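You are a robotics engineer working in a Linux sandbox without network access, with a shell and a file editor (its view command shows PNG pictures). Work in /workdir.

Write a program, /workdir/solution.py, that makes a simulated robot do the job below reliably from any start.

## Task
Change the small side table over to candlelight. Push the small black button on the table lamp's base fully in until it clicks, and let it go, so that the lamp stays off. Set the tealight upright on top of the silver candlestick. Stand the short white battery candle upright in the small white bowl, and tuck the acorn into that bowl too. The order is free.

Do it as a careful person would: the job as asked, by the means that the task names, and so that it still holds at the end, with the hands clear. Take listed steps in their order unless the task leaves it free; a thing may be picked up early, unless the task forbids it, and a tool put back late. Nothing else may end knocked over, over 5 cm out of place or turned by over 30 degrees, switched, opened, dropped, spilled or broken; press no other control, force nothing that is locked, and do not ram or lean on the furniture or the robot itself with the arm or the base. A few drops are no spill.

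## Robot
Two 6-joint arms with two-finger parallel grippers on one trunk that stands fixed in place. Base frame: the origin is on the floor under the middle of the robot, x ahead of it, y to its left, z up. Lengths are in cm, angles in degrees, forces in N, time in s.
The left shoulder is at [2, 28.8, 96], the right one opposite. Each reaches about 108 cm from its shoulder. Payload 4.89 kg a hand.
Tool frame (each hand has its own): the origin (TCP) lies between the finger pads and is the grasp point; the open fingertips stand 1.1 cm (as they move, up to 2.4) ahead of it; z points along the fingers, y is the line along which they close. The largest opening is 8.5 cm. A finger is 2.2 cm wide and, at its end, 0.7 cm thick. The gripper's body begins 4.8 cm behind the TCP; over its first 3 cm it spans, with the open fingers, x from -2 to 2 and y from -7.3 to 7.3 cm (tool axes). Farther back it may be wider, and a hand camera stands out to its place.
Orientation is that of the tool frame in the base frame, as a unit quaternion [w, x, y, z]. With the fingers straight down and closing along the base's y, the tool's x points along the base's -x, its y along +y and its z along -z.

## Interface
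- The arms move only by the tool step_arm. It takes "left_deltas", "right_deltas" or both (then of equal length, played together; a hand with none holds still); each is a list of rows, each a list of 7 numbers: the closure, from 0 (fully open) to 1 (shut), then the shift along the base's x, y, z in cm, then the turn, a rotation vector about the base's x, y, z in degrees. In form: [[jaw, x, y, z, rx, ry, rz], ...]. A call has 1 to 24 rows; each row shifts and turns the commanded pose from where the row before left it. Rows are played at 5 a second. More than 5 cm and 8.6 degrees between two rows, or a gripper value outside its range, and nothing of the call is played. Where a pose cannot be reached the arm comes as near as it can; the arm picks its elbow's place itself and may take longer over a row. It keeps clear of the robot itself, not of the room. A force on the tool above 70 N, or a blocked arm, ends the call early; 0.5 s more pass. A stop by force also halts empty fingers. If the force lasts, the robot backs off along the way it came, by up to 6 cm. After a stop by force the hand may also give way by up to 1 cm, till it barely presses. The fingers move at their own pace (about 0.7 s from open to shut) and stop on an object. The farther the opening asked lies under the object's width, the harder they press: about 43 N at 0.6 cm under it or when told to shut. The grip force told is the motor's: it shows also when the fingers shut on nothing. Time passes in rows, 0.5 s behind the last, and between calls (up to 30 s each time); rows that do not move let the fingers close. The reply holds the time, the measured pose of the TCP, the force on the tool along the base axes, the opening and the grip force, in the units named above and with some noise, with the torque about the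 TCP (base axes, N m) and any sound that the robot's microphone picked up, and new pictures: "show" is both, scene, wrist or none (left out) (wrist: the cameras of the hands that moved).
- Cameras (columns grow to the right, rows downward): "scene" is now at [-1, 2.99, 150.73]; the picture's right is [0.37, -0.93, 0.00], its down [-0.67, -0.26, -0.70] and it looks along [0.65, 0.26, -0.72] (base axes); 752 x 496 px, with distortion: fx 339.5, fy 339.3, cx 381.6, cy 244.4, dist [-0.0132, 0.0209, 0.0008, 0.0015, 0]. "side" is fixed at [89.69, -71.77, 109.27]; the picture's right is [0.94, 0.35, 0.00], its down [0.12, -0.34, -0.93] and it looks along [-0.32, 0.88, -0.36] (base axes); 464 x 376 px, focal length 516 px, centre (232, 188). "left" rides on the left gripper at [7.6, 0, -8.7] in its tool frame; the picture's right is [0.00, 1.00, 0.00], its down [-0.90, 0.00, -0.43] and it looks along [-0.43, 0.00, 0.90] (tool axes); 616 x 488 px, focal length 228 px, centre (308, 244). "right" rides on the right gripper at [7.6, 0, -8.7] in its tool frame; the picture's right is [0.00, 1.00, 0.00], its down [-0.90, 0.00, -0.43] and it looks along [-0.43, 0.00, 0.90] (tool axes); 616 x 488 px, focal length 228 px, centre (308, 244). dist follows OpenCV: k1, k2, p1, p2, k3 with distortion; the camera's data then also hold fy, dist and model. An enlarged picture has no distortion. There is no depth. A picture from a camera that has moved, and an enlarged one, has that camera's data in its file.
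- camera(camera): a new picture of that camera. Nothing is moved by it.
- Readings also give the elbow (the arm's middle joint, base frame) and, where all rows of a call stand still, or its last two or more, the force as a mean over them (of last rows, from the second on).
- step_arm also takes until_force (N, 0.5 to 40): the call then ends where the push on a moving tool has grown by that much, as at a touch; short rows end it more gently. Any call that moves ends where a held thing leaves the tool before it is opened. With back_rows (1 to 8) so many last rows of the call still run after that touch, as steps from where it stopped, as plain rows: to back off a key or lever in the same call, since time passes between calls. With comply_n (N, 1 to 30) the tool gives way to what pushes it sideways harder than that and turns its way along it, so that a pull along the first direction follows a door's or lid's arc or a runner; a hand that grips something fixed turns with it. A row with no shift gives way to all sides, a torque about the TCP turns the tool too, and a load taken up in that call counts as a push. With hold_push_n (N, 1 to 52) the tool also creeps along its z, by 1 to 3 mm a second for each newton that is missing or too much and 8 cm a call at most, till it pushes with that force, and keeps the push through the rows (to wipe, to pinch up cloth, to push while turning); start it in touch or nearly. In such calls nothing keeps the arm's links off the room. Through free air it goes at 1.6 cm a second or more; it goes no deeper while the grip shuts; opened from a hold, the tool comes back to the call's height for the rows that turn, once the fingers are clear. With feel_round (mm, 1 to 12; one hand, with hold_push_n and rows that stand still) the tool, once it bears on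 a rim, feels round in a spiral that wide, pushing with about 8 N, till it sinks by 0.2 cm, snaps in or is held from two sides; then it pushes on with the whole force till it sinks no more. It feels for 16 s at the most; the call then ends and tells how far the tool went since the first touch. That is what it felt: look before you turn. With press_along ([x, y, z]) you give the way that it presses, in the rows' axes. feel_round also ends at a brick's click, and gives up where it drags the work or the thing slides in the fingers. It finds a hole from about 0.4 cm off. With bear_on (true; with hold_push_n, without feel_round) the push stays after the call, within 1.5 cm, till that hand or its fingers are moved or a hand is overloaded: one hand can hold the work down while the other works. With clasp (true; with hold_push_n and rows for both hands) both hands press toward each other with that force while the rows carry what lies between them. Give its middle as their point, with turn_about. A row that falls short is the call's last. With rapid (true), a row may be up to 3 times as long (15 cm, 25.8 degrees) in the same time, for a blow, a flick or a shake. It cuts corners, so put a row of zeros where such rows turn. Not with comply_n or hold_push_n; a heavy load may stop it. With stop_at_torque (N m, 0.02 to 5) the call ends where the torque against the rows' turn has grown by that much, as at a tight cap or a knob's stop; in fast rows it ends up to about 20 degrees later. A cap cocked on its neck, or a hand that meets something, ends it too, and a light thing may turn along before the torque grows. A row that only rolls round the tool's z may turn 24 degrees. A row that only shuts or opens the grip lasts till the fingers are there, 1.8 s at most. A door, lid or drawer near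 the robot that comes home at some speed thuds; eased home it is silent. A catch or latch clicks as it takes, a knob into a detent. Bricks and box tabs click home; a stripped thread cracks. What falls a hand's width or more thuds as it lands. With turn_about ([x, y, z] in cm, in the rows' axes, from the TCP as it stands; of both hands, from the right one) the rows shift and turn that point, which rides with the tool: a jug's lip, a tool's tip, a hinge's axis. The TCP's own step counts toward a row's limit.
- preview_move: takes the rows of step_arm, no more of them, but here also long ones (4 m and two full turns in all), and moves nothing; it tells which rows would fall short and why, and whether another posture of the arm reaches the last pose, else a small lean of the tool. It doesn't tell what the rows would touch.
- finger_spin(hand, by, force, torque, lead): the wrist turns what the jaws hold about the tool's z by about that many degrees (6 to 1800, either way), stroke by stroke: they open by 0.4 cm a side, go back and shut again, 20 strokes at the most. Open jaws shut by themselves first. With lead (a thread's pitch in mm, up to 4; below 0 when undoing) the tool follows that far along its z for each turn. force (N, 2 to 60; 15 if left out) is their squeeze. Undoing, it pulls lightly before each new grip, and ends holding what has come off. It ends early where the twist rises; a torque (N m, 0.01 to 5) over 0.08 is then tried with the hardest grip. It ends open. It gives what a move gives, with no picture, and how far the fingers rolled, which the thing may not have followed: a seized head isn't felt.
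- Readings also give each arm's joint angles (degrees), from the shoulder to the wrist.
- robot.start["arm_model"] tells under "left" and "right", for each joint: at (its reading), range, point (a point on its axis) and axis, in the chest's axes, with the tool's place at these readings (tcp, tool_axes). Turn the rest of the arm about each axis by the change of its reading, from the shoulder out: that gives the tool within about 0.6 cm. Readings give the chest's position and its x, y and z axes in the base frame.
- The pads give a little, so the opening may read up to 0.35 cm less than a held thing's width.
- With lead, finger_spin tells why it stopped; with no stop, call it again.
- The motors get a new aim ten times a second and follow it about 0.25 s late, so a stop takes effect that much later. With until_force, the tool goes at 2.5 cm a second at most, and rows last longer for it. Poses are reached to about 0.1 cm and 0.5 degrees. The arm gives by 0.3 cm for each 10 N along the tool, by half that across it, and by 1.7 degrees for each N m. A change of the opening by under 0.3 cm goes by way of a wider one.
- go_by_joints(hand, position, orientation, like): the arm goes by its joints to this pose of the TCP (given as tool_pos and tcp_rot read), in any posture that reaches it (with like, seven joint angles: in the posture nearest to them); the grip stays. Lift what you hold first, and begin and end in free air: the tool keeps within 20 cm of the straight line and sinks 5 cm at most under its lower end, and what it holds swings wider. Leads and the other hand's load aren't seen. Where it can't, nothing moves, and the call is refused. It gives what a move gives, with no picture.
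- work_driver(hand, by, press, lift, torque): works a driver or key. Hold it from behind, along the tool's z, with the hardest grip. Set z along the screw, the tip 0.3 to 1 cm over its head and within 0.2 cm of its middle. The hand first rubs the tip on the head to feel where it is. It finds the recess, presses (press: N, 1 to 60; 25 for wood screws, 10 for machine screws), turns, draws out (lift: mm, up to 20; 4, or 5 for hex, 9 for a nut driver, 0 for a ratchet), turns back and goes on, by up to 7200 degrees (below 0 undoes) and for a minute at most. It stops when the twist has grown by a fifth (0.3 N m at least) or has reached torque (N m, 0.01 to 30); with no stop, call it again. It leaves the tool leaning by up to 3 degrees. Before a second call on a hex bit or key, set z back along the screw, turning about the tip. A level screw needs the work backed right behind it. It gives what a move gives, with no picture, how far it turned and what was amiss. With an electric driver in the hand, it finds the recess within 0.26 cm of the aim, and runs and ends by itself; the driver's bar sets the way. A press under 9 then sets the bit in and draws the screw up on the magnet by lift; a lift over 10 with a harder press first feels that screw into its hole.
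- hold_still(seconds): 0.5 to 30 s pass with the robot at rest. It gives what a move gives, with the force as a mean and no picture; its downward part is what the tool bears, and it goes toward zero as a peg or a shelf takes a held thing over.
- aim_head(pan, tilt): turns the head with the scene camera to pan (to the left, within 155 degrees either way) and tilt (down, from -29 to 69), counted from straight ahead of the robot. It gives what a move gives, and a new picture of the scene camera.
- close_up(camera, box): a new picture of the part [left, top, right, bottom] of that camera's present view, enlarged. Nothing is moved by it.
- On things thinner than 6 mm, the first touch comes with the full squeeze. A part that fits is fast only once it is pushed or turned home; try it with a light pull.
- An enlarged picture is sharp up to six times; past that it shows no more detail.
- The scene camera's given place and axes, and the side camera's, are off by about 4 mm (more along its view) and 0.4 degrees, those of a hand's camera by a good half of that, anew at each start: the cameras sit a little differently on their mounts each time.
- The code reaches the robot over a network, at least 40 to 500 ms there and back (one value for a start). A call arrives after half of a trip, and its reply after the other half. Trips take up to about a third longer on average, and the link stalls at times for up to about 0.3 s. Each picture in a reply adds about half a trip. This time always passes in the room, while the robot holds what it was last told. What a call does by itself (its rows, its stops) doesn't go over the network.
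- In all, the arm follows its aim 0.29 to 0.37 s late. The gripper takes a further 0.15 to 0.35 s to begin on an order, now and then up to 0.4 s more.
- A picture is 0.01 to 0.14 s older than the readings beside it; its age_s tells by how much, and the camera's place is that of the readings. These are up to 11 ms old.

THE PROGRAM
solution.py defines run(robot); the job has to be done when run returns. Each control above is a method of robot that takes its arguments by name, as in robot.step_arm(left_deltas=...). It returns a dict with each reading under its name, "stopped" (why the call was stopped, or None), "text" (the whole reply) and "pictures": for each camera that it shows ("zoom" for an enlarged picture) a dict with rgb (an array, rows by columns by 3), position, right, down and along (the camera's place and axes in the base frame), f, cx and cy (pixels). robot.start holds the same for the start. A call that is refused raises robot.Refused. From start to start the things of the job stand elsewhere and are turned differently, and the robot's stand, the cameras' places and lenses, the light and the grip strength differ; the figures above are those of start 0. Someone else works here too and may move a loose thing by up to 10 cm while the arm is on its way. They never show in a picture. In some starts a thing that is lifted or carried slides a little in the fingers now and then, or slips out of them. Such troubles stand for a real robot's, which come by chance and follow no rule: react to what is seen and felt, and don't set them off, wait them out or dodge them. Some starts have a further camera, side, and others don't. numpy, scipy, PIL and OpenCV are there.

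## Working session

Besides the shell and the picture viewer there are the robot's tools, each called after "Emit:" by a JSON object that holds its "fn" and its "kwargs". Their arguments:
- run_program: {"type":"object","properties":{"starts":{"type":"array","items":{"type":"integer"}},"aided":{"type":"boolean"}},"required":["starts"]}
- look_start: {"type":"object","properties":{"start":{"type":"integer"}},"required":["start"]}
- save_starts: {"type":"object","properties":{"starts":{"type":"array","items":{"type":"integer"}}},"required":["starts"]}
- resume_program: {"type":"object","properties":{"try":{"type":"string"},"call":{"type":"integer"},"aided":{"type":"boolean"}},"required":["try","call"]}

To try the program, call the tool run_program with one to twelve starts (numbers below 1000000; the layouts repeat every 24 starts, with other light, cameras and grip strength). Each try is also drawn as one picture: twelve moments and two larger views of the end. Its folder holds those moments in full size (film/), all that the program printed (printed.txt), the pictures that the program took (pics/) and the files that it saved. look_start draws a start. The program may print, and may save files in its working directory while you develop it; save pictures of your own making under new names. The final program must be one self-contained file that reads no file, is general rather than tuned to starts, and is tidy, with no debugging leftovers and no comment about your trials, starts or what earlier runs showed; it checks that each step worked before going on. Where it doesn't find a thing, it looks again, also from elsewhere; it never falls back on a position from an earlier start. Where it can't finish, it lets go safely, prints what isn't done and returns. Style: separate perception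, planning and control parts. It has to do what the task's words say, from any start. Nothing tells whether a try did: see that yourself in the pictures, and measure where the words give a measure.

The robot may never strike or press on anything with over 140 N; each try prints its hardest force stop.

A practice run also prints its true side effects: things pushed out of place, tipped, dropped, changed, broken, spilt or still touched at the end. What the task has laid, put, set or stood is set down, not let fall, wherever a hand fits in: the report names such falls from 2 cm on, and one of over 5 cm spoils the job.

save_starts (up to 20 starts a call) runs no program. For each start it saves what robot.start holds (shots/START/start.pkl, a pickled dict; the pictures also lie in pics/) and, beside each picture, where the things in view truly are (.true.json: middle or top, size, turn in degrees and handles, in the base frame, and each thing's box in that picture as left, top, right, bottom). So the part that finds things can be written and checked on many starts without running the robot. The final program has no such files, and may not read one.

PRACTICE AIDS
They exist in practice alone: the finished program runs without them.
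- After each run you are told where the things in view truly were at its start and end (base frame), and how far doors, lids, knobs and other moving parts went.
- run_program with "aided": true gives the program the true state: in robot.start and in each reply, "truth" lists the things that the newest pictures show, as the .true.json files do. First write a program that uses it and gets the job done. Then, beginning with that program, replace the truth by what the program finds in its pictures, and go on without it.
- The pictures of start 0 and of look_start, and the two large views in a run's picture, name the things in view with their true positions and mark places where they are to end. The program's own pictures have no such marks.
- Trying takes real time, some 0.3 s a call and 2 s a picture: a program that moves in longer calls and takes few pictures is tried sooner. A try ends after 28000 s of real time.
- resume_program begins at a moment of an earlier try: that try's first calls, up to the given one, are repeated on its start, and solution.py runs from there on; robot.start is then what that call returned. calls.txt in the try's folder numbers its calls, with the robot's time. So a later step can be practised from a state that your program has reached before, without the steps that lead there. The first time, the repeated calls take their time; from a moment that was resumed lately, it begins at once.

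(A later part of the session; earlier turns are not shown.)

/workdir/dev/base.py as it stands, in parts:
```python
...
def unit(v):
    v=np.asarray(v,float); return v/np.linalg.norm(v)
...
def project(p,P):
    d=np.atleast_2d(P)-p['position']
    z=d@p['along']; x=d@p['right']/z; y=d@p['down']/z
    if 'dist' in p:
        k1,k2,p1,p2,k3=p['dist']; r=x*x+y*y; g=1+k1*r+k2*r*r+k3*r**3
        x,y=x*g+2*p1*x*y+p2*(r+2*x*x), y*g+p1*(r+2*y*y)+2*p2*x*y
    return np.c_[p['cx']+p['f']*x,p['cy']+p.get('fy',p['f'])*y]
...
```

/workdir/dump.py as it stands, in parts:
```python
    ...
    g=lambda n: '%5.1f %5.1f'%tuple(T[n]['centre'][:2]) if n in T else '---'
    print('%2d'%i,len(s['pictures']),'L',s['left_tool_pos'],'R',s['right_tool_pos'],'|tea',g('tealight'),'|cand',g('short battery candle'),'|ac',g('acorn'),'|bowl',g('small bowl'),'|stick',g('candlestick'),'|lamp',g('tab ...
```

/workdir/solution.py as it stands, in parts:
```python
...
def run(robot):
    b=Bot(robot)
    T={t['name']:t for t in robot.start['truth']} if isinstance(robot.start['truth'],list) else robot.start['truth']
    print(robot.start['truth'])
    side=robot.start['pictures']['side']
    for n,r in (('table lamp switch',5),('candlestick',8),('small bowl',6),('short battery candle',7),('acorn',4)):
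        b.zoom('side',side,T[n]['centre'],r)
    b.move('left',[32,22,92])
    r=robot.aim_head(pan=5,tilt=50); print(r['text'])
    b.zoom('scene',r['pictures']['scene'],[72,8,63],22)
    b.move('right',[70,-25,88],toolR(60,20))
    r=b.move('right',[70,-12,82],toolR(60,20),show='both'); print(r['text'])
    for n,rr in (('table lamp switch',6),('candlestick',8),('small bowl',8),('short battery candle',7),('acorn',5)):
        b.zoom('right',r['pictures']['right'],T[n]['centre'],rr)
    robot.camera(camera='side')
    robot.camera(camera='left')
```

View /workdir/pics/a.png

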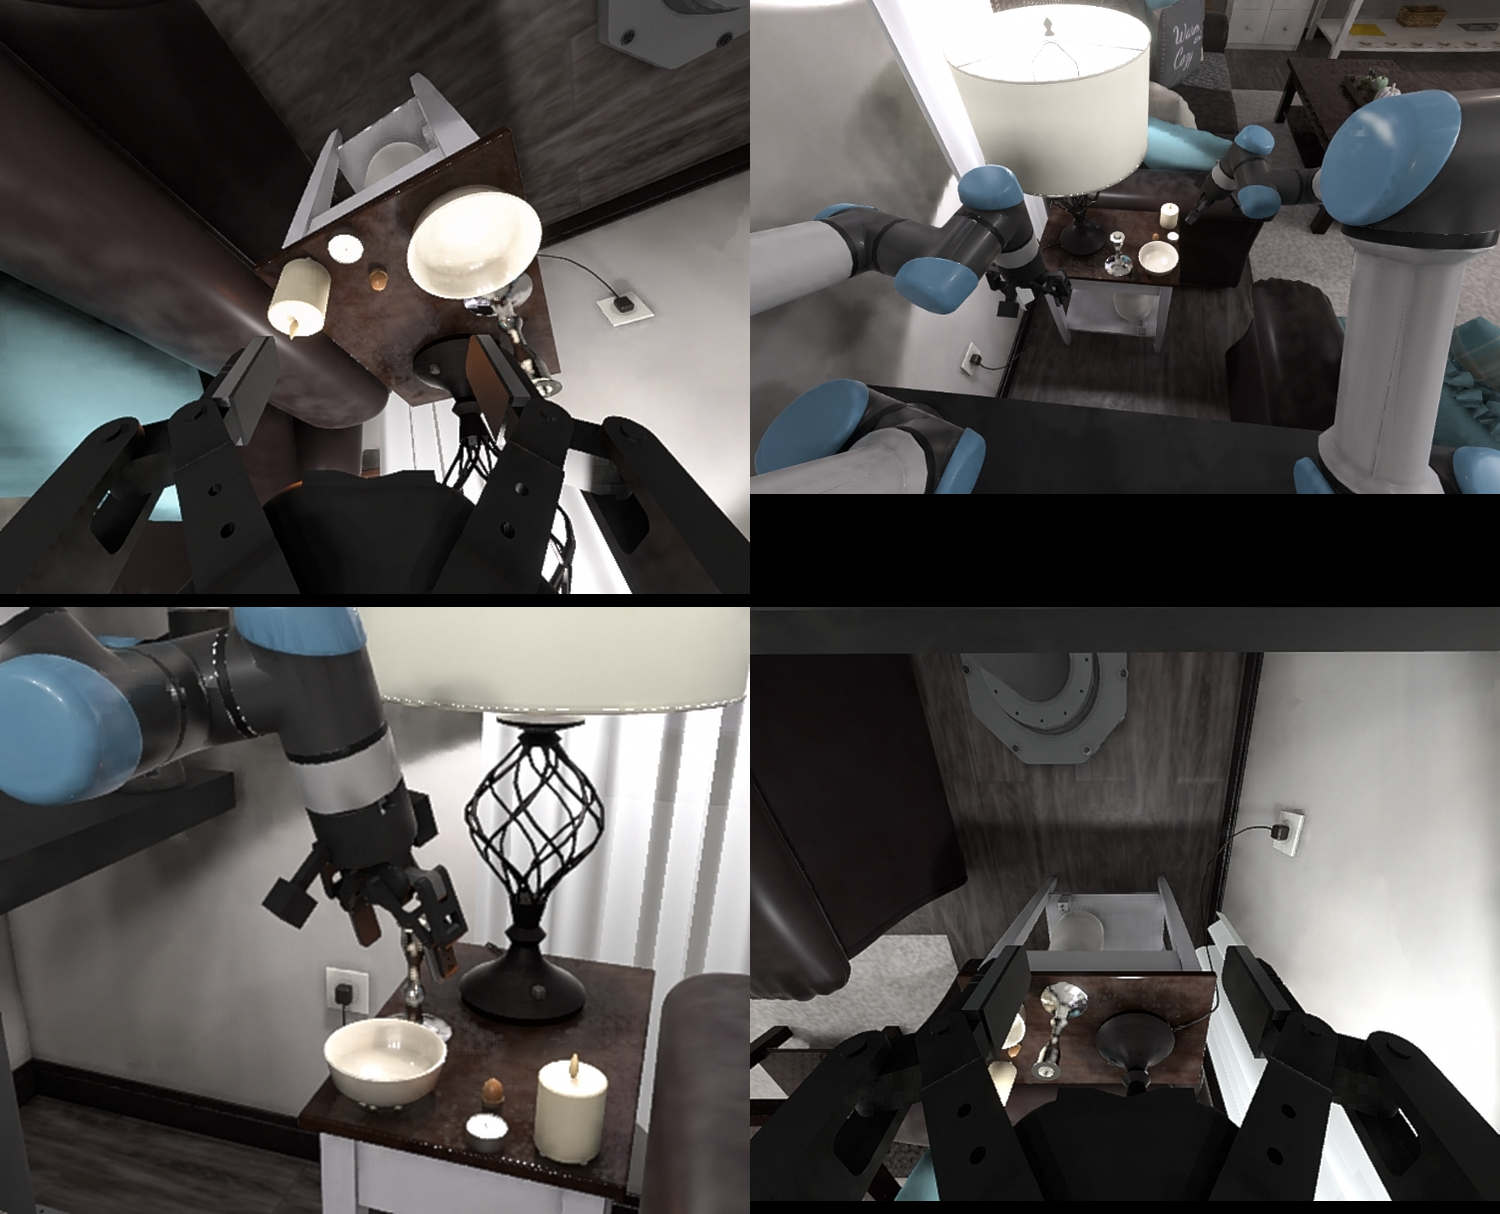

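```bash
cd /workdir; cat > dev/io_.py <<'E'
import json, numpy as np, cv2, glob, pickle
def load(path):
    path=path.replace('.png','').replace('.json','')
    p=json.load(open(path+'.json'))
    for k in ('position','right','down','along','dist'):
        if k in p: p[k]=np.array(p[k],float)
    p['rgb']=cv2.imread(path+'.png')[:,:,::-1].copy()
    return p
def truth(i):
    T={}
    for f in glob.glob(f'/workdir/shots/{i}/pics/*.true.json'):
        for t in json.load(open(f))['things']: T[t['name']]=t
    return T
E
cat > dev/prof.py <<'E'
import sys; sys.path.insert(0,'dev')
from base import *; from io_ import *
# resample a picture on the vertical plane through an axis, facing the camera
def section(p,xy,rad,z0,z1,res):
    d=unit(np.r_[np.array(xy)-p['position'][:2],0]); e=np.array([d[1],-d[0],0])
    u,z=np.meshgrid(np.arange(-rad,rad,res),np.arange(z1,z0,-res))
    P=np.r_[xy,0]+u[...,None]*e+z[...,None]*np.array([0,0,1])
    uv=project(p,P.reshape(-1,3)).reshape(*u.shape,2).astype(np.float32)-0.5
    im=cv2.remap(p['rgb'],uv[...,0],uv[...,1],cv2.INTER_CUBIC)
    im=(255*(im/255.)**0.7).astype(np.uint8)
    st=5 if rad>12 else 1
    for zz in range(int(np.ceil(z0)),int(z1)+1):
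        if (zz-61)%st==0:
            y=int((z1-zz)/res); im[y:y+1,::4]=(255,0,0); cv2.putText(im,str(zz-61),(2,y),0,.4,(255,255,0))
    for r in range(-int(rad),int(rad)+1):
        if r%st==0:
            x=int((r+rad)/res); im[::4,x:x+1]=(0,255,0); cv2.putText(im,str(r),(x,12),0,.4,(255,255,0))
    return im
P='runs/003_start0/pics/'
ims=[section(load('shots/22/pics/000_side'),(74.1,24),24,58,108,0.08),section(load(P+'001_zoom'),(74.1,24),9,57,70,0.025),section(load(P+'002_zoom'),(64,10.5),5,60,76,0.025),section(load(P+'003_zoom'),(65,-2),7,59,70,0.025),section(load(P+'004_zoom'),(84,-5),4,59,72,0.025),section(load(P+'005_zoom'),(76,-.8),2.1,60,65,0.0125)]
def row(a):
    h=max(i.shape[0] for i in a); r=np.hstack([np.pad(i,((0,h-i.shape[0]),(0,0),(0,0))) for i in a]); return np.pad(r,((0,0),(0,1750-r.shape[1]),(0,0)))
cv2.imwrite('pics/a.png',np.vstack([row(ims[:3]),row(ims[3:])])[:,:,::-1])
E
python3 dev/prof.py
```

```text
(no output)
```

View /workdir/pics/a.png

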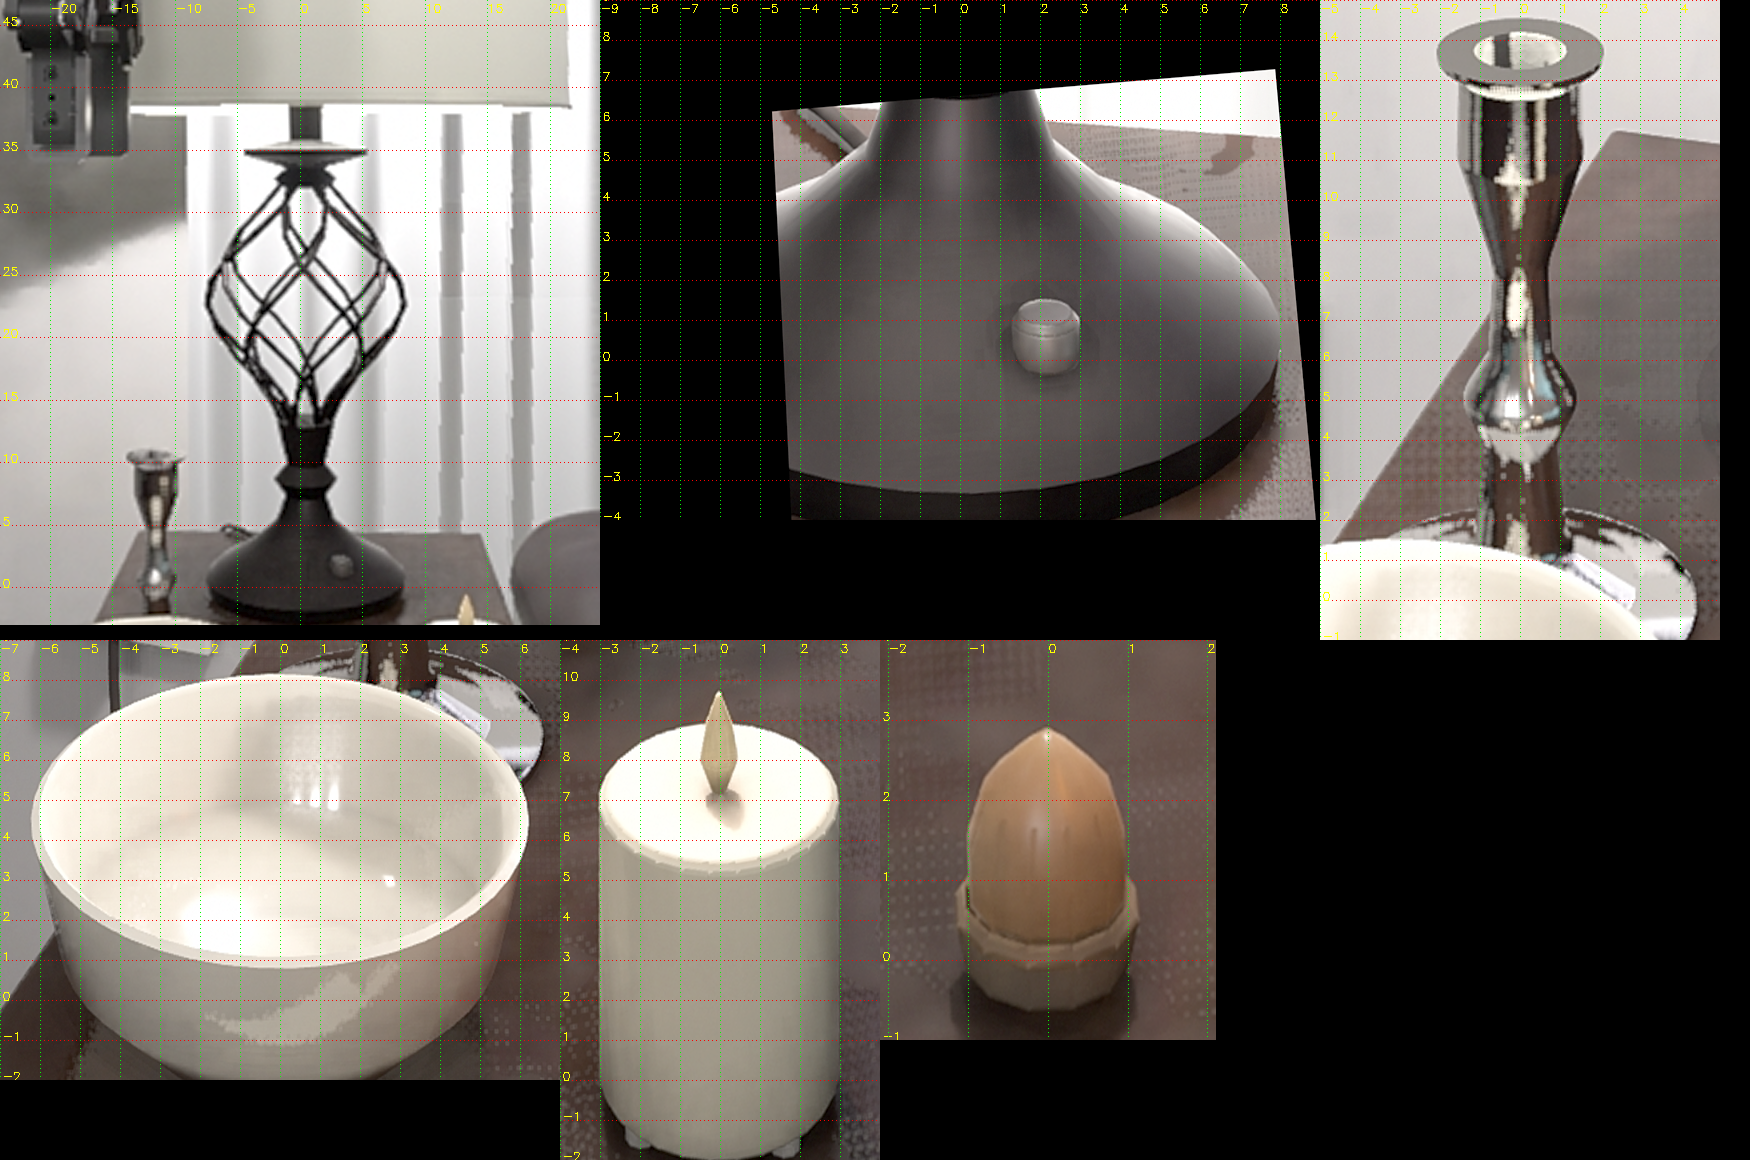

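```bash
cd /workdir; cat > dev/p0_head.py <<'E'
"""Change the side table over to candlelight.

Lengths are in cm, angles in degrees and forces in N, all in the base frame.
A hand pose is (x, y, z, yaw, lean): the fingers point down, are turned by yaw
about the vertical and lean about the line along which they close; a positive
lean tips the wrist toward the side that carries the camera.
"""
from dataclasses import dataclass, field
from functools import lru_cache
from itertools import product

import cv2
import numpy as np
from scipy.optimize import least_squares
from scipy.spatial.transform import Rotation

UP = np.array([0.0, 0.0, 1.0])

# Outlines of the things: radius and height above the foot.
OUTLINES = {
    "bowl": [(0, 0), (3.0, 0), (5.0, 1.5), (5.8, 2.7), (6.2, 5.1), (5.8, 5.1),
             (5.4, 2.8), (4.6, 1.7), (2.9, 0.5), (0, 0.4)],
    "candle": [(0, 0), (3.0, 0), (3.0, 7.4), (0.5, 7.4), (0.5, 8.6), (0, 9.9)],
    "tealight": [(0, 0), (1.9, 0), (1.9, 1.7), (0, 1.7)],
    "acorn": [(0, 0), (0.8, 0), (1.2, 0.9), (1.0, 1.9), (0.7, 2.6), (0, 3.1)],
    "candlestick": [(0, 0), (4.5, 0), (4.5, 0.5), (1.3, 1.7), (1.4, 5.3), (0.8, 8.0),
                    (1.6, 11.2), (1.6, 13.5), (2.1, 13.7), (2.1, 14.0), (0, 14.0)],
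    "lamp": [(0, 0), (8.0, 0), (8.0, 1.0), (5.4, 2.9), (2.4, 5.3), (2.4, 12.5), (7.0, 19.5),
             (8.3, 23.0), (7.0, 27.5), (5.2, 31.0), (5.2, 38.0), (20.9, 38.0), (20.9, 62.0),
             (0, 67.0)],
}


class Trouble(Exception):
    """A step did not go as planned."""


# ---------------------------------------------------------------------------
# Geometry
# ---------------------------------------------------------------------------

def unit(v):
    v = np.asarray(v, float)
    return v / np.maximum(np.linalg.norm(v, axis=-1, keepdims=True), 1e-9)


def heading(degrees):
    a = np.radians(degrees)
    return np.stack([np.cos(a), np.sin(a), np.zeros_like(a)], -1)


def azimuth(v):
    return float(np.degrees(np.arctan2(v[1], v[0])))


def tool_axes(pose):
    """Rotation matrix (or matrices) of the tool at hand pose(s)."""
    pose = np.asarray(pose, float)
    angles = np.stack([pose[..., 3], 180.0 - pose[..., 4]], -1)
    return Rotation.from_euler("ZY", angles, degrees=True).as_matrix()


def shifted(pose, shift):
    return np.asarray(pose, float) + np.r_[shift, 0.0, 0.0]


def subdivide(way, cm, degrees):
    """Poses along the waypoints, at most so far apart, the first one included."""
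    poses = [np.asarray(way[0], float)]
    for goal in way[1:]:
        start = poses[-1]
        step = goal - start
        n = int(np.ceil(max(np.linalg.norm(step[:3]) / cm, np.linalg.norm(step[3:]) / degrees)))
        poses.extend(start + step * (i + 1) / n for i in range(n))
    return np.array(poses)


@lru_cache(maxsize=None)
def distance_table(name, cell=0.05, border=8.0):
    """Signed distance to a thing's outline over (height, radius)."""
    outline = np.array(OUTLINES[name], float)
    width, height = np.ceil((outline.max(0) + [border, 2 * border]) / cell).astype(int)
    solid = np.zeros((height, width), np.uint8)
    cv2.fillPoly(solid, [np.round((outline + [0, border]) / cell).astype(np.int32)], 1)
    outside = cv2.distanceTransform(1 - solid, cv2.DIST_L2, 5)
    inside = cv2.distanceTransform(solid, cv2.DIST_L2, 5)
    return (outside - inside) * cell, cell, border


@dataclass
class Thing:
    """A round thing: the middle of its foot and the direction of its axis."""
    name: str
    foot: np.ndarray
    axis: np.ndarray = field(default_factory=UP.copy)

    @property
    def height(self):
        return max(z for _, z in OUTLINES[self.name])

    @property
    def tilt(self):
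        return float(np.degrees(np.arccos(np.clip(self.axis[2], -1, 1))))

    def at(self, height):
        return self.foot + height * self.axis

    def distance(self, points):
        table, cell, border = distance_table(self.name)
        offset = points - self.foot
        along = offset @ self.axis
        out = np.sqrt(np.maximum((offset ** 2).sum(-1) - along ** 2, 0))
        row, column = (along + border) / cell, out / cell
        i = np.clip(row, 0, table.shape[0] - 1).astype(int)
        j = np.clip(column, 0, table.shape[1] - 1).astype(int)
        return table[i, j] + np.maximum(np.hypot(row - i, column - j) - 1.5, 0) * cell

    def shell(self):
        """Points on the thing's surface."""
        across = unit(np.cross(self.axis, [1, 0, 0] if abs(self.axis[0]) < 0.9 else [0, 1, 0]))
        turn = np.radians(np.arange(0, 360, 30))[:, None]
        ring = np.cos(turn) * across + np.sin(turn) * np.cross(self.axis, across)
        return np.vstack([self.at(z) + r * ring for r, z in OUTLINES[self.name]])


@dataclass
class World:
    """What is known of the table: its height and the things on it."""
    level: float
    things: dict
    button: np.ndarray = None

E
cat > dev/p2_plan.py <<'E'

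# ---------------------------------------------------------------------------
# Planning
# ---------------------------------------------------------------------------

def tip_ahead(opening):
    """How far the fingertips stand ahead of the TCP."""
    return np.sqrt(5.75 ** 2 - (opening / 2 - 0.57) ** 2) - 3.32


@lru_cache(maxsize=None)
def hand_spheres(opening):
    """Spheres (x, y, z, radius) in the tool frame that cover the hand; the pads come first."""
    tip, face = tip_ahead(opening), opening / 2
    inner = np.array([face + 0.75, tip - 4.45])
    outer = inner + [1.8, -0.65]
    crank = np.array([6.2, -8.7]) + (1 - opening / 8.5) * np.array([-0.7, 2.35])

    def bar(a, b, count, xs, radius):
        return [(x, side * y, z, radius) for y, z in np.linspace(a, b, count)
                for x in xs for side in (-1, 1)]

    pads = bar((face + 0.37, tip - 0.3), (face + 0.37, tip - 3.4), 6, (-0.8, 0, 0.8), 0.4)
    links = (bar((face + 0.9, tip - 3.4), outer, 4, (-0.7, 0.7), 0.75)
             + bar(inner, (1.3, -7.7), 5, (-1.35, 0, 1.35), 0.65)
             + bar(outer, crank, 4, (-0.6, 0.6), 0.75))
    body = [(0, -2, -8.4, 2.3), (0, 2, -8.4, 2.3), (0, 0, -10.5, 4.0), (0, 0, -13.5, 4.2),
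            (-5.0, 0, -13.0, 2.6), (5.5, 0, -12.0, 1.5), (8.2, 0, -10.0, 2.4)]
    return np.array(pads + links + body), len(pads)


class ArmModel:
    """The joints of one arm, for reach and for the room that its links need."""

    def __init__(self, start, hand):
        model = start["arm_model"][hand]
        chest, axes = np.array(start["chest position"]), np.array(start["chest axes"])
        used = [i for i, axis in enumerate(model["axis"]) if np.any(axis)]
        self.used = used
        self.zero = np.array(model["at"])[used]
        self.limits = np.array(model["range"])[used]
        self.points = chest + np.array(model["point"])[used] @ axes
        self.axes = unit(np.array(model["axis"])[used] @ axes)
        self.tcp = chest + np.array(model["tcp"]) @ axes
        self.tool = (np.array(model["tool_axes"]) @ axes).T

    def forward(self, joints):
        """Joint points, joint axes, TCP and tool axes for rows of joint angles."""
        turn = np.tile(np.eye(3), (len(joints), 1, 1))
        shift = np.zeros((len(joints), 3))
        points, axes = [], []
        for point, axis, angle in zip(self.points, self.axes, np.radians(joints - self.zero).T):
            points.append(turn @ point + shift)
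            axes.append(turn @ axis)
            turn = turn @ Rotation.from_rotvec(angle[:, None] * axis).as_matrix()
            shift = points[-1] - turn @ point
        return np.stack(points, 1), np.stack(axes, 1), turn @ self.tcp + shift, turn @ self.tool

    def solve(self, poses, joints, start):
        """Joint angles at poses, each followed from the pose start; and which are in reach."""
        joints = np.tile(np.asarray(joints, float)[self.used], (len(poses), 1))
        for share in np.r_[np.linspace(0.125, 1, 8), 1, 1, 1]:
            aim = start + share * (poses - start)
            points, axes, tcp, tool = self.forward(joints)
            twist = Rotation.from_matrix(tool_axes(aim) @ tool.transpose(0, 2, 1)).as_rotvec()
            error = np.hstack([aim[:, :3] - tcp, 30 * twist])
            rates = np.concatenate([np.cross(axes, tcp[:, None] - points), 30 * axes], 2)
            normal = rates @ rates.transpose(0, 2, 1) + 0.5 * np.eye(6)
            step = np.linalg.solve(normal, rates @ error[..., None])[..., 0]
            joints = joints + np.clip(np.degrees(step), -45, 45)
        inside = (joints > self.limits[:, 0] + 6) & (joints < self.limits[:, 1] - 6)
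        bent = (joints[:, 2] > 18) & (np.abs(np.sin(np.radians(joints[:, 4]))) > 0.3)
        return joints, (np.linalg.norm(error, axis=1) < 0.3) & inside.all(1) & bent

    def spheres(self, joints):
        """Centres and radii of spheres that cover forearm and wrist."""
        points, _, _, tool = self.forward(joints)
        elbow, first, second, flange = (points[:, i] for i in (2, 3, 4, 5))
        third = flange - 10.0 * tool[:, :, 2]
        links = [(elbow, first, 0.0, 9, 4.8), (second, first, 2.0, 5, 4.6),
                 (third, second, 2.0, 4, 4.6), (flange, third, 2.5, 5, 4.4)]
        centres, radii = [], []
        for a, b, cap, count, radius in links:
            centres.extend(np.linspace(a, b + cap * unit(b - a), count))
            radii += [radius] * count
        return np.stack(centres, 1), np.array(radii)


class Planner:
    """Chooses hand poses and ways between them that keep clear of the things."""

    LAMP_MARGIN = 1.0

    def __init__(self, model, world, arm):
        self.model, self.world, self.arm = model, world, arm

    def gaps(self, points, radii, skip=()):
        """Least distance from spheres to the things, for each pose."""
        gap = np.full(len(points), 20.0)
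        for name, thing in self.world.things.items():
            if name not in skip:
                gap = np.minimum(gap, (thing.distance(points) - radii).min(1))
        return gap

    def hand_room(self, poses, opening, target=None, load=None):
        """Room round the hand and its load; the pads may touch the target and near the table."""
        poses = np.atleast_2d(poses)
        spheres, pads = hand_spheres(round(float(opening), 1))
        turn = tool_axes(poses).transpose(0, 2, 1)
        points = poses[:, None, :3] + spheres[:, :3] @ turn
        radii = spheres[:, 3]
        room = np.minimum(self.gaps(points, radii, (target,)),
                          (points[:, pads:, 2] - radii[pads:]).min(1) - self.world.level)
        if load is not None:
            points = poses[:, None, :3] + load.shell() @ turn
            room = np.minimum(room, self.gaps(points, 0.0, (target,)))
        return room

    def arm_room(self, poses):
        """Room round forearm and wrist; negative where the pose is out of reach."""
        poses = np.atleast_2d(poses)
        joints, reached = self.model.solve(poses, self.arm.joints, self.arm.pose)
        points, radii = self.model.spheres(joints)
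        room = np.minimum(self.gaps(points, radii) - self.LAMP_MARGIN,
                          (points[..., 2] - radii).min(1) - self.world.level - 4.0)
        return np.where(reached, room, -10.0)

    def room(self, poses, opening, target=None, load=None):
        return np.minimum(self.hand_room(poses, opening, target, load), self.arm_room(poses))

    def route(self, goal, opening, load=None, margin=1.5):
        """Waypoints from the present pose to goal: the lowest, most direct way with room."""
        start, goal = self.arm.pose, np.asarray(goal, float)
        lamp = self.world.things["lamp"].foot
        top = max(start[2], goal[2])

        def corner(pose, height, back):
            away = unit(np.r_[pose[:2] - lamp[:2], 0.0])
            return shifted(np.r_[pose[:2], max(height, pose[2]), pose[3:]], back * away)

        ways = [(0.0, [start, goal])]
        heights = np.r_[min(start[2], goal[2]), top + np.array([0, 2, 4, 6, 9, 12, 16])]
        for height, first, second in product(heights, (0, 6, 12, 20), (0, 6, 12, 20)):
            way = [start, corner(start, height, first), corner(goal, height, second), goal]
            ways.append((0.1 + 2 * (height - heights[0]) + first + second, way))
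        ends = self.room([start, goal], opening, load=load)
        best = (-np.inf, None)
        for _, way in sorted(ways, key=lambda entry: entry[0]):
            poses = subdivide(way, 1.0, 5.0)
            from_ends = np.linalg.norm(poses[:, None, :3] - np.array([start, goal])[:, :3], axis=2)
            needed = np.minimum(margin, (ends - 0.1 + 0.15 * from_ends).min(1))
            spare = (self.hand_room(poses, opening, load=load) - needed).min()
            if spare > best[0]:
                spare = min(spare, (self.arm_room(poses[::2]) - needed[::2]).min())
            if spare >= 0:
                return way[1:]
            if spare > best[0]:
                best = (spare, way)
        if best[0] < 0.5 - min(margin, ends.min()):
            raise Trouble("no free way for the hand")
        return best[1][1:]

    def choose(self, poses, cost, opening, target=None, rises=(0, 2, 4, 7), enough=1.5, least=0.1):
        """The pose with the best mix of low cost and room, also on the way down to it."""
        poses = np.asarray(poses, float)
        room = np.min([self.hand_room(poses + [0, 0, rise, 0, 0], opening, target)
                       for rise in rises], 0)
        keep = np.flatnonzero(room > least)
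        if len(keep):
            for rise in (rises[0], rises[-1]):
                room[keep] = np.minimum(room[keep], self.arm_room(poses[keep] + [0, 0, rise, 0, 0]))
        if room.max() <= least:
            raise Trouble("no room for the hand")
        merit = np.where(room > least, np.minimum(room, enough) / enough - cost, -np.inf)
        best = int(np.argmax(merit))
        return poses[best], room[best]

E
cat > dev/p3_ctrl.py <<'E'

# ---------------------------------------------------------------------------
# Control
# ---------------------------------------------------------------------------

class Arm:
    """Moves one hand through poses and reports what it feels."""

    FULL_OPENING = 8.5

    def __init__(self, robot, hand):
        self.robot, self.hand = robot, hand
        self.reply = robot.start
        self.closure = float(np.clip(1 - self.opening / self.FULL_OPENING, 0, 1))
        self.yaw = 0.0

    @property
    def position(self):
        return np.array(self.reply[self.hand + "_tool_pos"], float)

    @property
    def axes(self):
        w, x, y, z = self.reply[self.hand + "_tcp_rot"]
        return Rotation.from_quat([x, y, z, w]).as_matrix()

    @property
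    def pose(self):
        axes = self.axes
        yaw = self.yaw + (azimuth(axes[:, 1]) - 90 - self.yaw + 180) % 360 - 180
        lean = np.degrees(np.arctan2(axes[:, 2] @ heading(yaw), -axes[2, 2]))
        return np.r_[self.position, yaw, lean]

    @property
    def joints(self):
        return self.reply[self.hand + "_joint angles"]

    @property
    def opening(self):
        return float(self.reply[self.hand + "_opening"])

    @property
    def force(self):
        return np.array(self.reply[self.hand + "_ft_force"], float)

    def play(self, rows, **options):
        """Plays up to 24 rows of shift and turn; tells why they were stopped, or None."""
        rows = [[self.closure, *map(float, row)] for row in rows]
        self.reply = self.robot.step_arm(**{self.hand + "_deltas": rows}, show="none", **options)
        self.yaw = self.pose[3] if not self.reply["stopped"] else self.yaw
        return self.reply["stopped"]

    def follow(self, way, cm=3.0, degrees=7.0, **options):
        """Goes through the waypoints; tells why it was stopped, or None."""
        poses = subdivide([self.pose, *way], cm, degrees)[1:]
        for first in range(0, len(poses), 24):
            part = poses[first:first + 24]
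            places = np.vstack([self.position, part[:, :3]])
            turns = Rotation.from_matrix(np.concatenate([self.axes[None], tool_axes(part)]))
            steps = (turns[1:] * turns[:-1].inv()).as_rotvec(degrees=True)
            self.yaw = part[:, 3].mean()
            stopped = self.play(np.hstack([np.diff(places, axis=0), steps]), **options)
            if stopped:
                return stopped
        return None

    def go(self, way, **options):
        stopped = self.follow(way, **options)
        if stopped:
            raise Trouble(f"the arm was stopped: {stopped}")
        if np.linalg.norm(self.position - way[-1][:3]) > 1.5:
            raise Trouble("the arm fell short of its goal")

    def settle(self, pose):
        """Takes out what is left between the hand and pose."""
        for _ in range(2):
            error = self.pose - pose
            if np.linalg.norm(error[:3]) > 0.08 or np.abs(error[3:]).max() > 0.5:
                self.go([pose])

    def set_opening(self, opening):
        self.closure = float(np.clip(1 - opening / self.FULL_OPENING, 0, 1))
        self.play(np.zeros((4, 6)))

E
cat > dev/exp1.py <<'E'
def run(robot):
    arm=Arm(robot,'right'); other=Arm(robot,'left')
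    N={'small bowl':'bowl','short battery candle':'candle','tealight':'tealight','acorn':'acorn','candlestick':'candlestick','table lamp':'lamp'}
    world=World(61.0,{})
    def upd(r,say=None):
        for t in r['truth']:
            if t['name'] in N:
                world.things[N[t['name']]]=Thing(N[t['name']],np.r_[t['centre'][:2],t['foot_top_z'][0]])
                if say and N[t['name']] in say: print('   ',N[t['name']],t['centre'],'tilt',t['tilt'],t['foot_top_z'])
            if 'switch' in t['name']: world.button=np.array(t['handles'][0])
    def look(say=None,cam='right'):
        r=robot.camera(camera=cam); upd(r,say)
    def rep(s): print(s,arm.reply['clock'],np.round(arm.pose,2),arm.force,arm.opening,arm.reply['right_grasp_force'],arm.reply['stopped'],[l for l in arm.reply['text'].split('\n') if ':' not in l or 'sound' in l])
    upd(robot.start)
    other.go([np.array([30,28,92,0,0.])])
    upd(robot.aim_head(pan=5,tilt=50))
    pl=Planner(ArmModel(robot.start,'right'),world,arm)
    T=world.things
    def pick(name,z,opening,leans,yaws=range(-30,151,10),pref=45):
        for k in range(3):
            t=T[name]; was=t.foot.copy()
            poses=np.array([[*t.foot[:2],t.foot[2]+z,y,l] for y in yaws for l in leans])
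            g,room=pl.choose(poses,abs(poses[:,3]-pref)/400+abs(poses[:,4])/100,opening,name)
            print(name,'grasp',g,room)
            arm.go(pl.route(shifted(g,[0,0,7]),8.5)); arm.set_opening(opening); look([name])
            if np.linalg.norm(T[name].foot-was)<0.3: break
        rep('above')
        print(arm.follow([g],cm=1.0,until_force=5)); arm.settle(g); rep('down')
        arm.set_opening(0); rep('shut'); look([name]); robot.camera(camera='side')
        t=T.pop(name); R=arm.axes
        load=Thing(name,R.T@(t.foot-arm.position),R.T@UP)
        arm.go([shifted(arm.pose,[0,0,2])],cm=1); rep('lifted')
        return load
    def place(load,foot,yaw,lean,rise,op,extra=0.5):
        g=np.r_[0,0,0,yaw,lean]; g[:3]=foot-tool_axes(g)@load.foot
        way=pl.route(shifted(g,[0,0,rise]),arm.opening,load); print(np.round(way,1))
        arm.go(way,cm=2); arm.settle(shifted(g,[0,0,rise])); rep('over'); look([load.name,'bowl','candlestick']); T.pop(load.name,None)
        arm.go([shifted(g,[0,0,1])],cm=1); 
        arm.follow([shifted(g,[0,0,-extra])],cm=0.2,until_force=2.5); rep('touch'); print(g); look([load.name,'bowl']); robot.camera(camera='side')
        arm.set_opening(op); rep('open')
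        arm.go([shifted(arm.pose,[0,0,rise])],cm=1); look([load.name,'bowl','candle','candlestick'])
    load=pick('candle',6.3,8.5,(0,10,20))
    place(load,T['bowl'].foot+[0,0.7,0.4],arm.pose[3],arm.pose[4],6.5,7.2)
    load=pick('acorn',2.8,4.5,(10,15))
    d=unit((T['bowl'].foot-T['candle'].foot)*[1,1,0]+[0,-.01,0])
    place(load,T['bowl'].foot+d*3.9+[0,0,1.3],azimuth(-d),arm.pose[4],5,3.0)
    load=pick('tealight',2.9,5.8,(30,),pref=70)
    place(load,T['candlestick'].at(14),50,30,3,5.8)
    arm.go([shifted(arm.pose,-8*arm.axes[:,2])])
    arm.set_opening(0)
    poses=np.array([[0,0,0,y,l] for y in range(40,150,5) for l in (25,30,35,40)],float)
    poses[:,:3]=world.button-tool_axes(poses)@[0.9,0,2.4]
    g,room=pl.choose(poses+[0,0,1.5,0,0],poses[:,4]/200,0,rises=(0,1.5),enough=3); print('button',g,room)
    arm.go(pl.route(shifted(g,-6*tool_axes(g)[:,2]),0)); look(); arm.go([g],cm=1); arm.settle(g); look(); robot.camera(camera='side')
    arm.follow([shifted(g,[0,0,-2.3])],cm=0.15,until_force=2); rep('press'); look(); print(arm.reply['text'])
    arm.follow([shifted(arm.pose,[0,0,-0.8])],cm=0.1,until_force=10); rep('press');  print(arm.reply['text'])
    arm.go([g],cm=1); rep('up'); arm.go([shifted(g,-12*tool_axes(g)[:,2])]); look(); look(N.values(),'scene'); robot.camera(camera='side')
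E
cat dev/p0_head.py dev/p2_plan.py dev/p3_ctrl.py dev/exp1.py > solution.py
```

```text
(no output)
```

Emit:
{"fn": "run_program", "kwargs": {"starts": [0], "aided": true}}

```text
start 0: the program crashed; ended at 20 s after 12 calls; force stops 0; side effects: led short tipped; led short on the floor; led short was dropped, not set down; picture: runs/004_start0/film.png
truly, at the start (base frame, cm): table lamp switch middle [76.9, 19.4, 64.3], slid to -0.0 (shut 0.0, open 0.3); tealight middle [76.8, -6.7, 61.8], turned 154.0 degrees; candlestick middle [64.0, 10.5, 68.0], turned 0.0 degrees; short battery candle middle [84.0, -5.0, 65.9], turned 0.0 degrees; acorn bowl top [65.0, -2.0, 61.4], turned 0.0 degrees; acorn middle [76.0, -0.8, 62.5], turned 89.0 degrees; small bowl middle [65.0, -2.0, 63.5], turned 0.0 degrees; table lamp middle [74.1, 24.0, 94.3], turned 0.0 degrees
truly, at the end (base frame, cm): table lamp switch middle [76.9, 19.4, 64.3], slid to -0.0 (shut 0.0, open 0.3); tealight middle [76.8, -6.7, 61.8], turned 154.0 degrees; candlestick middle [64.0, 10.5, 68.0], turned 0.0 degrees; short battery candle middle [36.8, -18.7, 5.5], turned 147.0 degrees; acorn bowl top [65.0, -2.0, 61.4], turned 0.0 degrees; acorn middle [76.0, -0.8, 62.5], turned 89.0 degrees; small bowl middle [65.0, -2.0, 63.5], turned 0.0 degrees; table lamp middle [74.1, 24.0, 94.3], turned 0.0 degrees
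truly, parts that move: table lamp switch slides from 0 (shut) to 3 (open) mm: -0 at the start, -0 to -0 on the way, -0 at the end
candle grasp [84.  -5.  67.3 40.   0. ] 4.15871779879445
    candle [84.0, -5.0, 65.9] tilt 0 [61.0, 70.9]
above 8.9 [ 8.412e+01 -5.140e+00  7.442e+01  4.013e+01  8.000e-02] [-1.1 -0.6  0.1] 8.53 0.0 None []
None
down 13.7 [ 8.400e+01 -4.960e+00  6.728e+01  3.962e+01 -3.000e-02] [ 0.8 -0.5  0.4] 8.53 0.1 None []
shut 15.8 [84.   -4.95 67.3  39.62  0.15] [ 0.5  0.6 -0.2] 5.99 42.4 None []
    candle [84.0, -5.0, 66.0] tilt 0 [61.0, 70.9]
lifted 17.3 [84.   -4.95 69.36 39.62  0.15] [ 0.4 -0.3 -0.9] 5.99 42.9 None []
[[84.  -5.  74.2 39.6  0.1]
 [63.  -6.9 74.2 39.6  0.1]
 [65.  -1.2 74.2 39.6  0.1]]
Traceback (most recent call last):
  File "solution.py", line 435, in run
    place(load,T['bowl'].foot+[0,0.7,0.4],arm.pose[3],arm.pose[4],6.5,7.2)
    ~~~~~^^^^^^^^^^^^^^^^^^^^^^^^^^^^^^^^^^^^^^^^^^^^^^^^^^^^^^^^^^^^^^^^^
  File "solution.py", line 429, in place
    arm.go(way,cm=2); arm.settle(shifted(g,[0,0,rise])); rep('over'); look([load.name,'bowl','candlestick']); T.pop(load.name,None)
    ~~~~~~^^^^^^^^^^
  File "solution.py", line 378, in go
    raise Trouble(f"the arm was stopped: {stopped}")
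<run_path>.Trouble: the arm was stopped: stopped in row 8 (right hand): the held thing left the tool; the commanded pose is now the measured one
```

View /workdir/runs/004_start0/film.png

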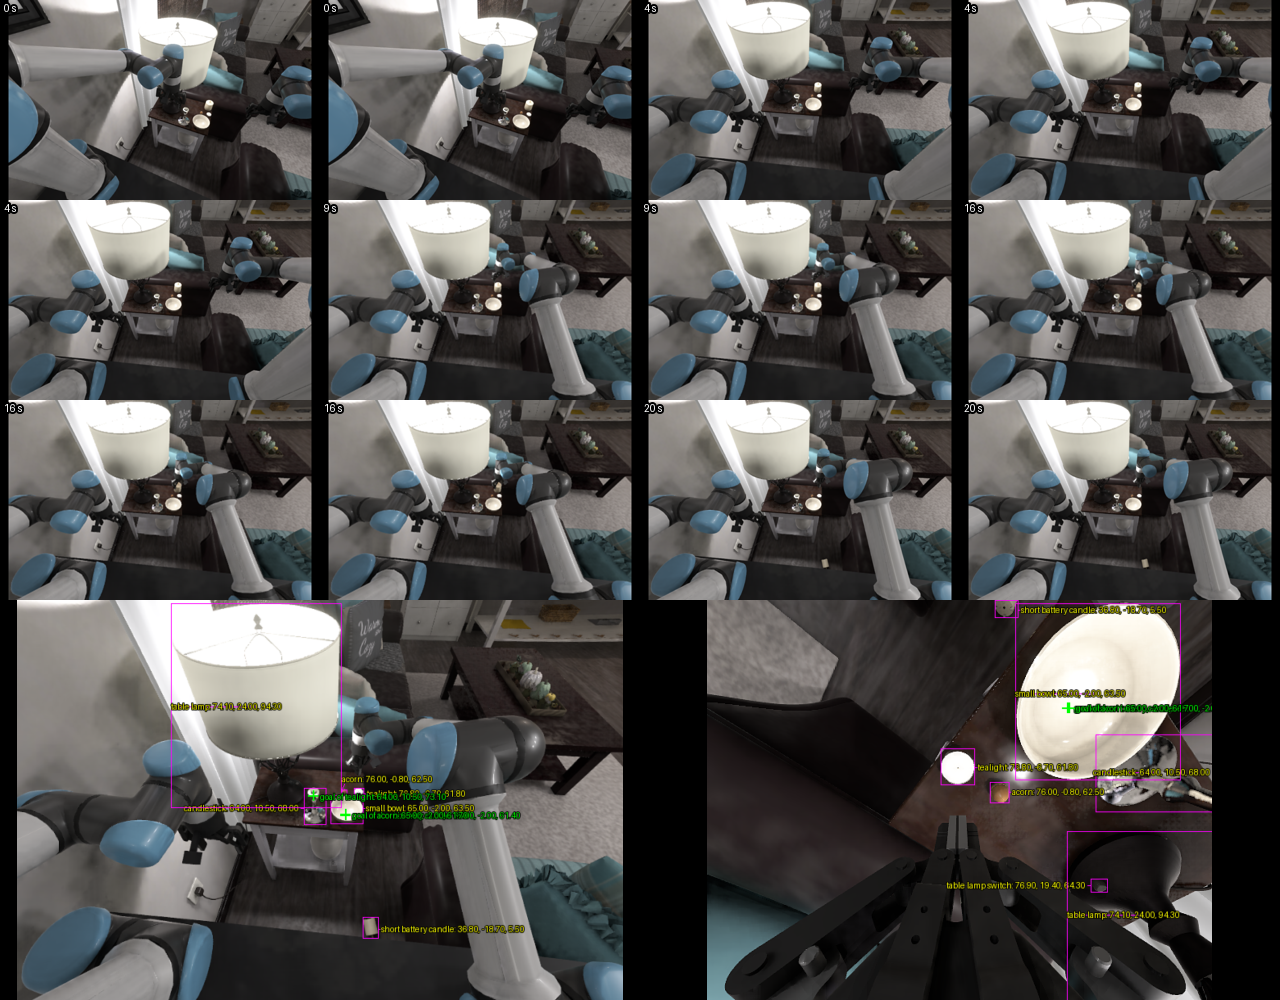

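```bash
cd /workdir; cat runs/004_start0/calls.txt; ls runs/004_start0/*
```

```text
1 2.2 s step_arm
2 3.5 s aim_head
3 7.3 s step_arm
4 8.9 s step_arm
5 9.0 s camera
6 12.7 s step_arm
7 13.7 s step_arm
8 15.8 s step_arm
9 15.9 s camera
10 16.1 s camera
11 17.3 s step_arm
12 19.6 s step_arm
runs/004_start0/calls.txt
runs/004_start0/film.png
runs/004_start0/printed.txt
runs/004_start0/solution.py

runs/004_start0/film:
00_0s.png
01_0s.png
02_4s.png
03_4s.png
04_4s.png
05_9s.png
06_9s.png
07_16s.png
08_16s.png
09_16s.png
10_20s.png
11_20s.png

runs/004_start0/pics:
000_left.json
000_left.png
000_right.json
000_right.png
000_scene.json
000_scene.png
000_side.json
000_side.png
002_scene.json
002_scene.png
006_right.json
006_right.png
011_right.json
011_right.png
012_side.json
012_side.png
```

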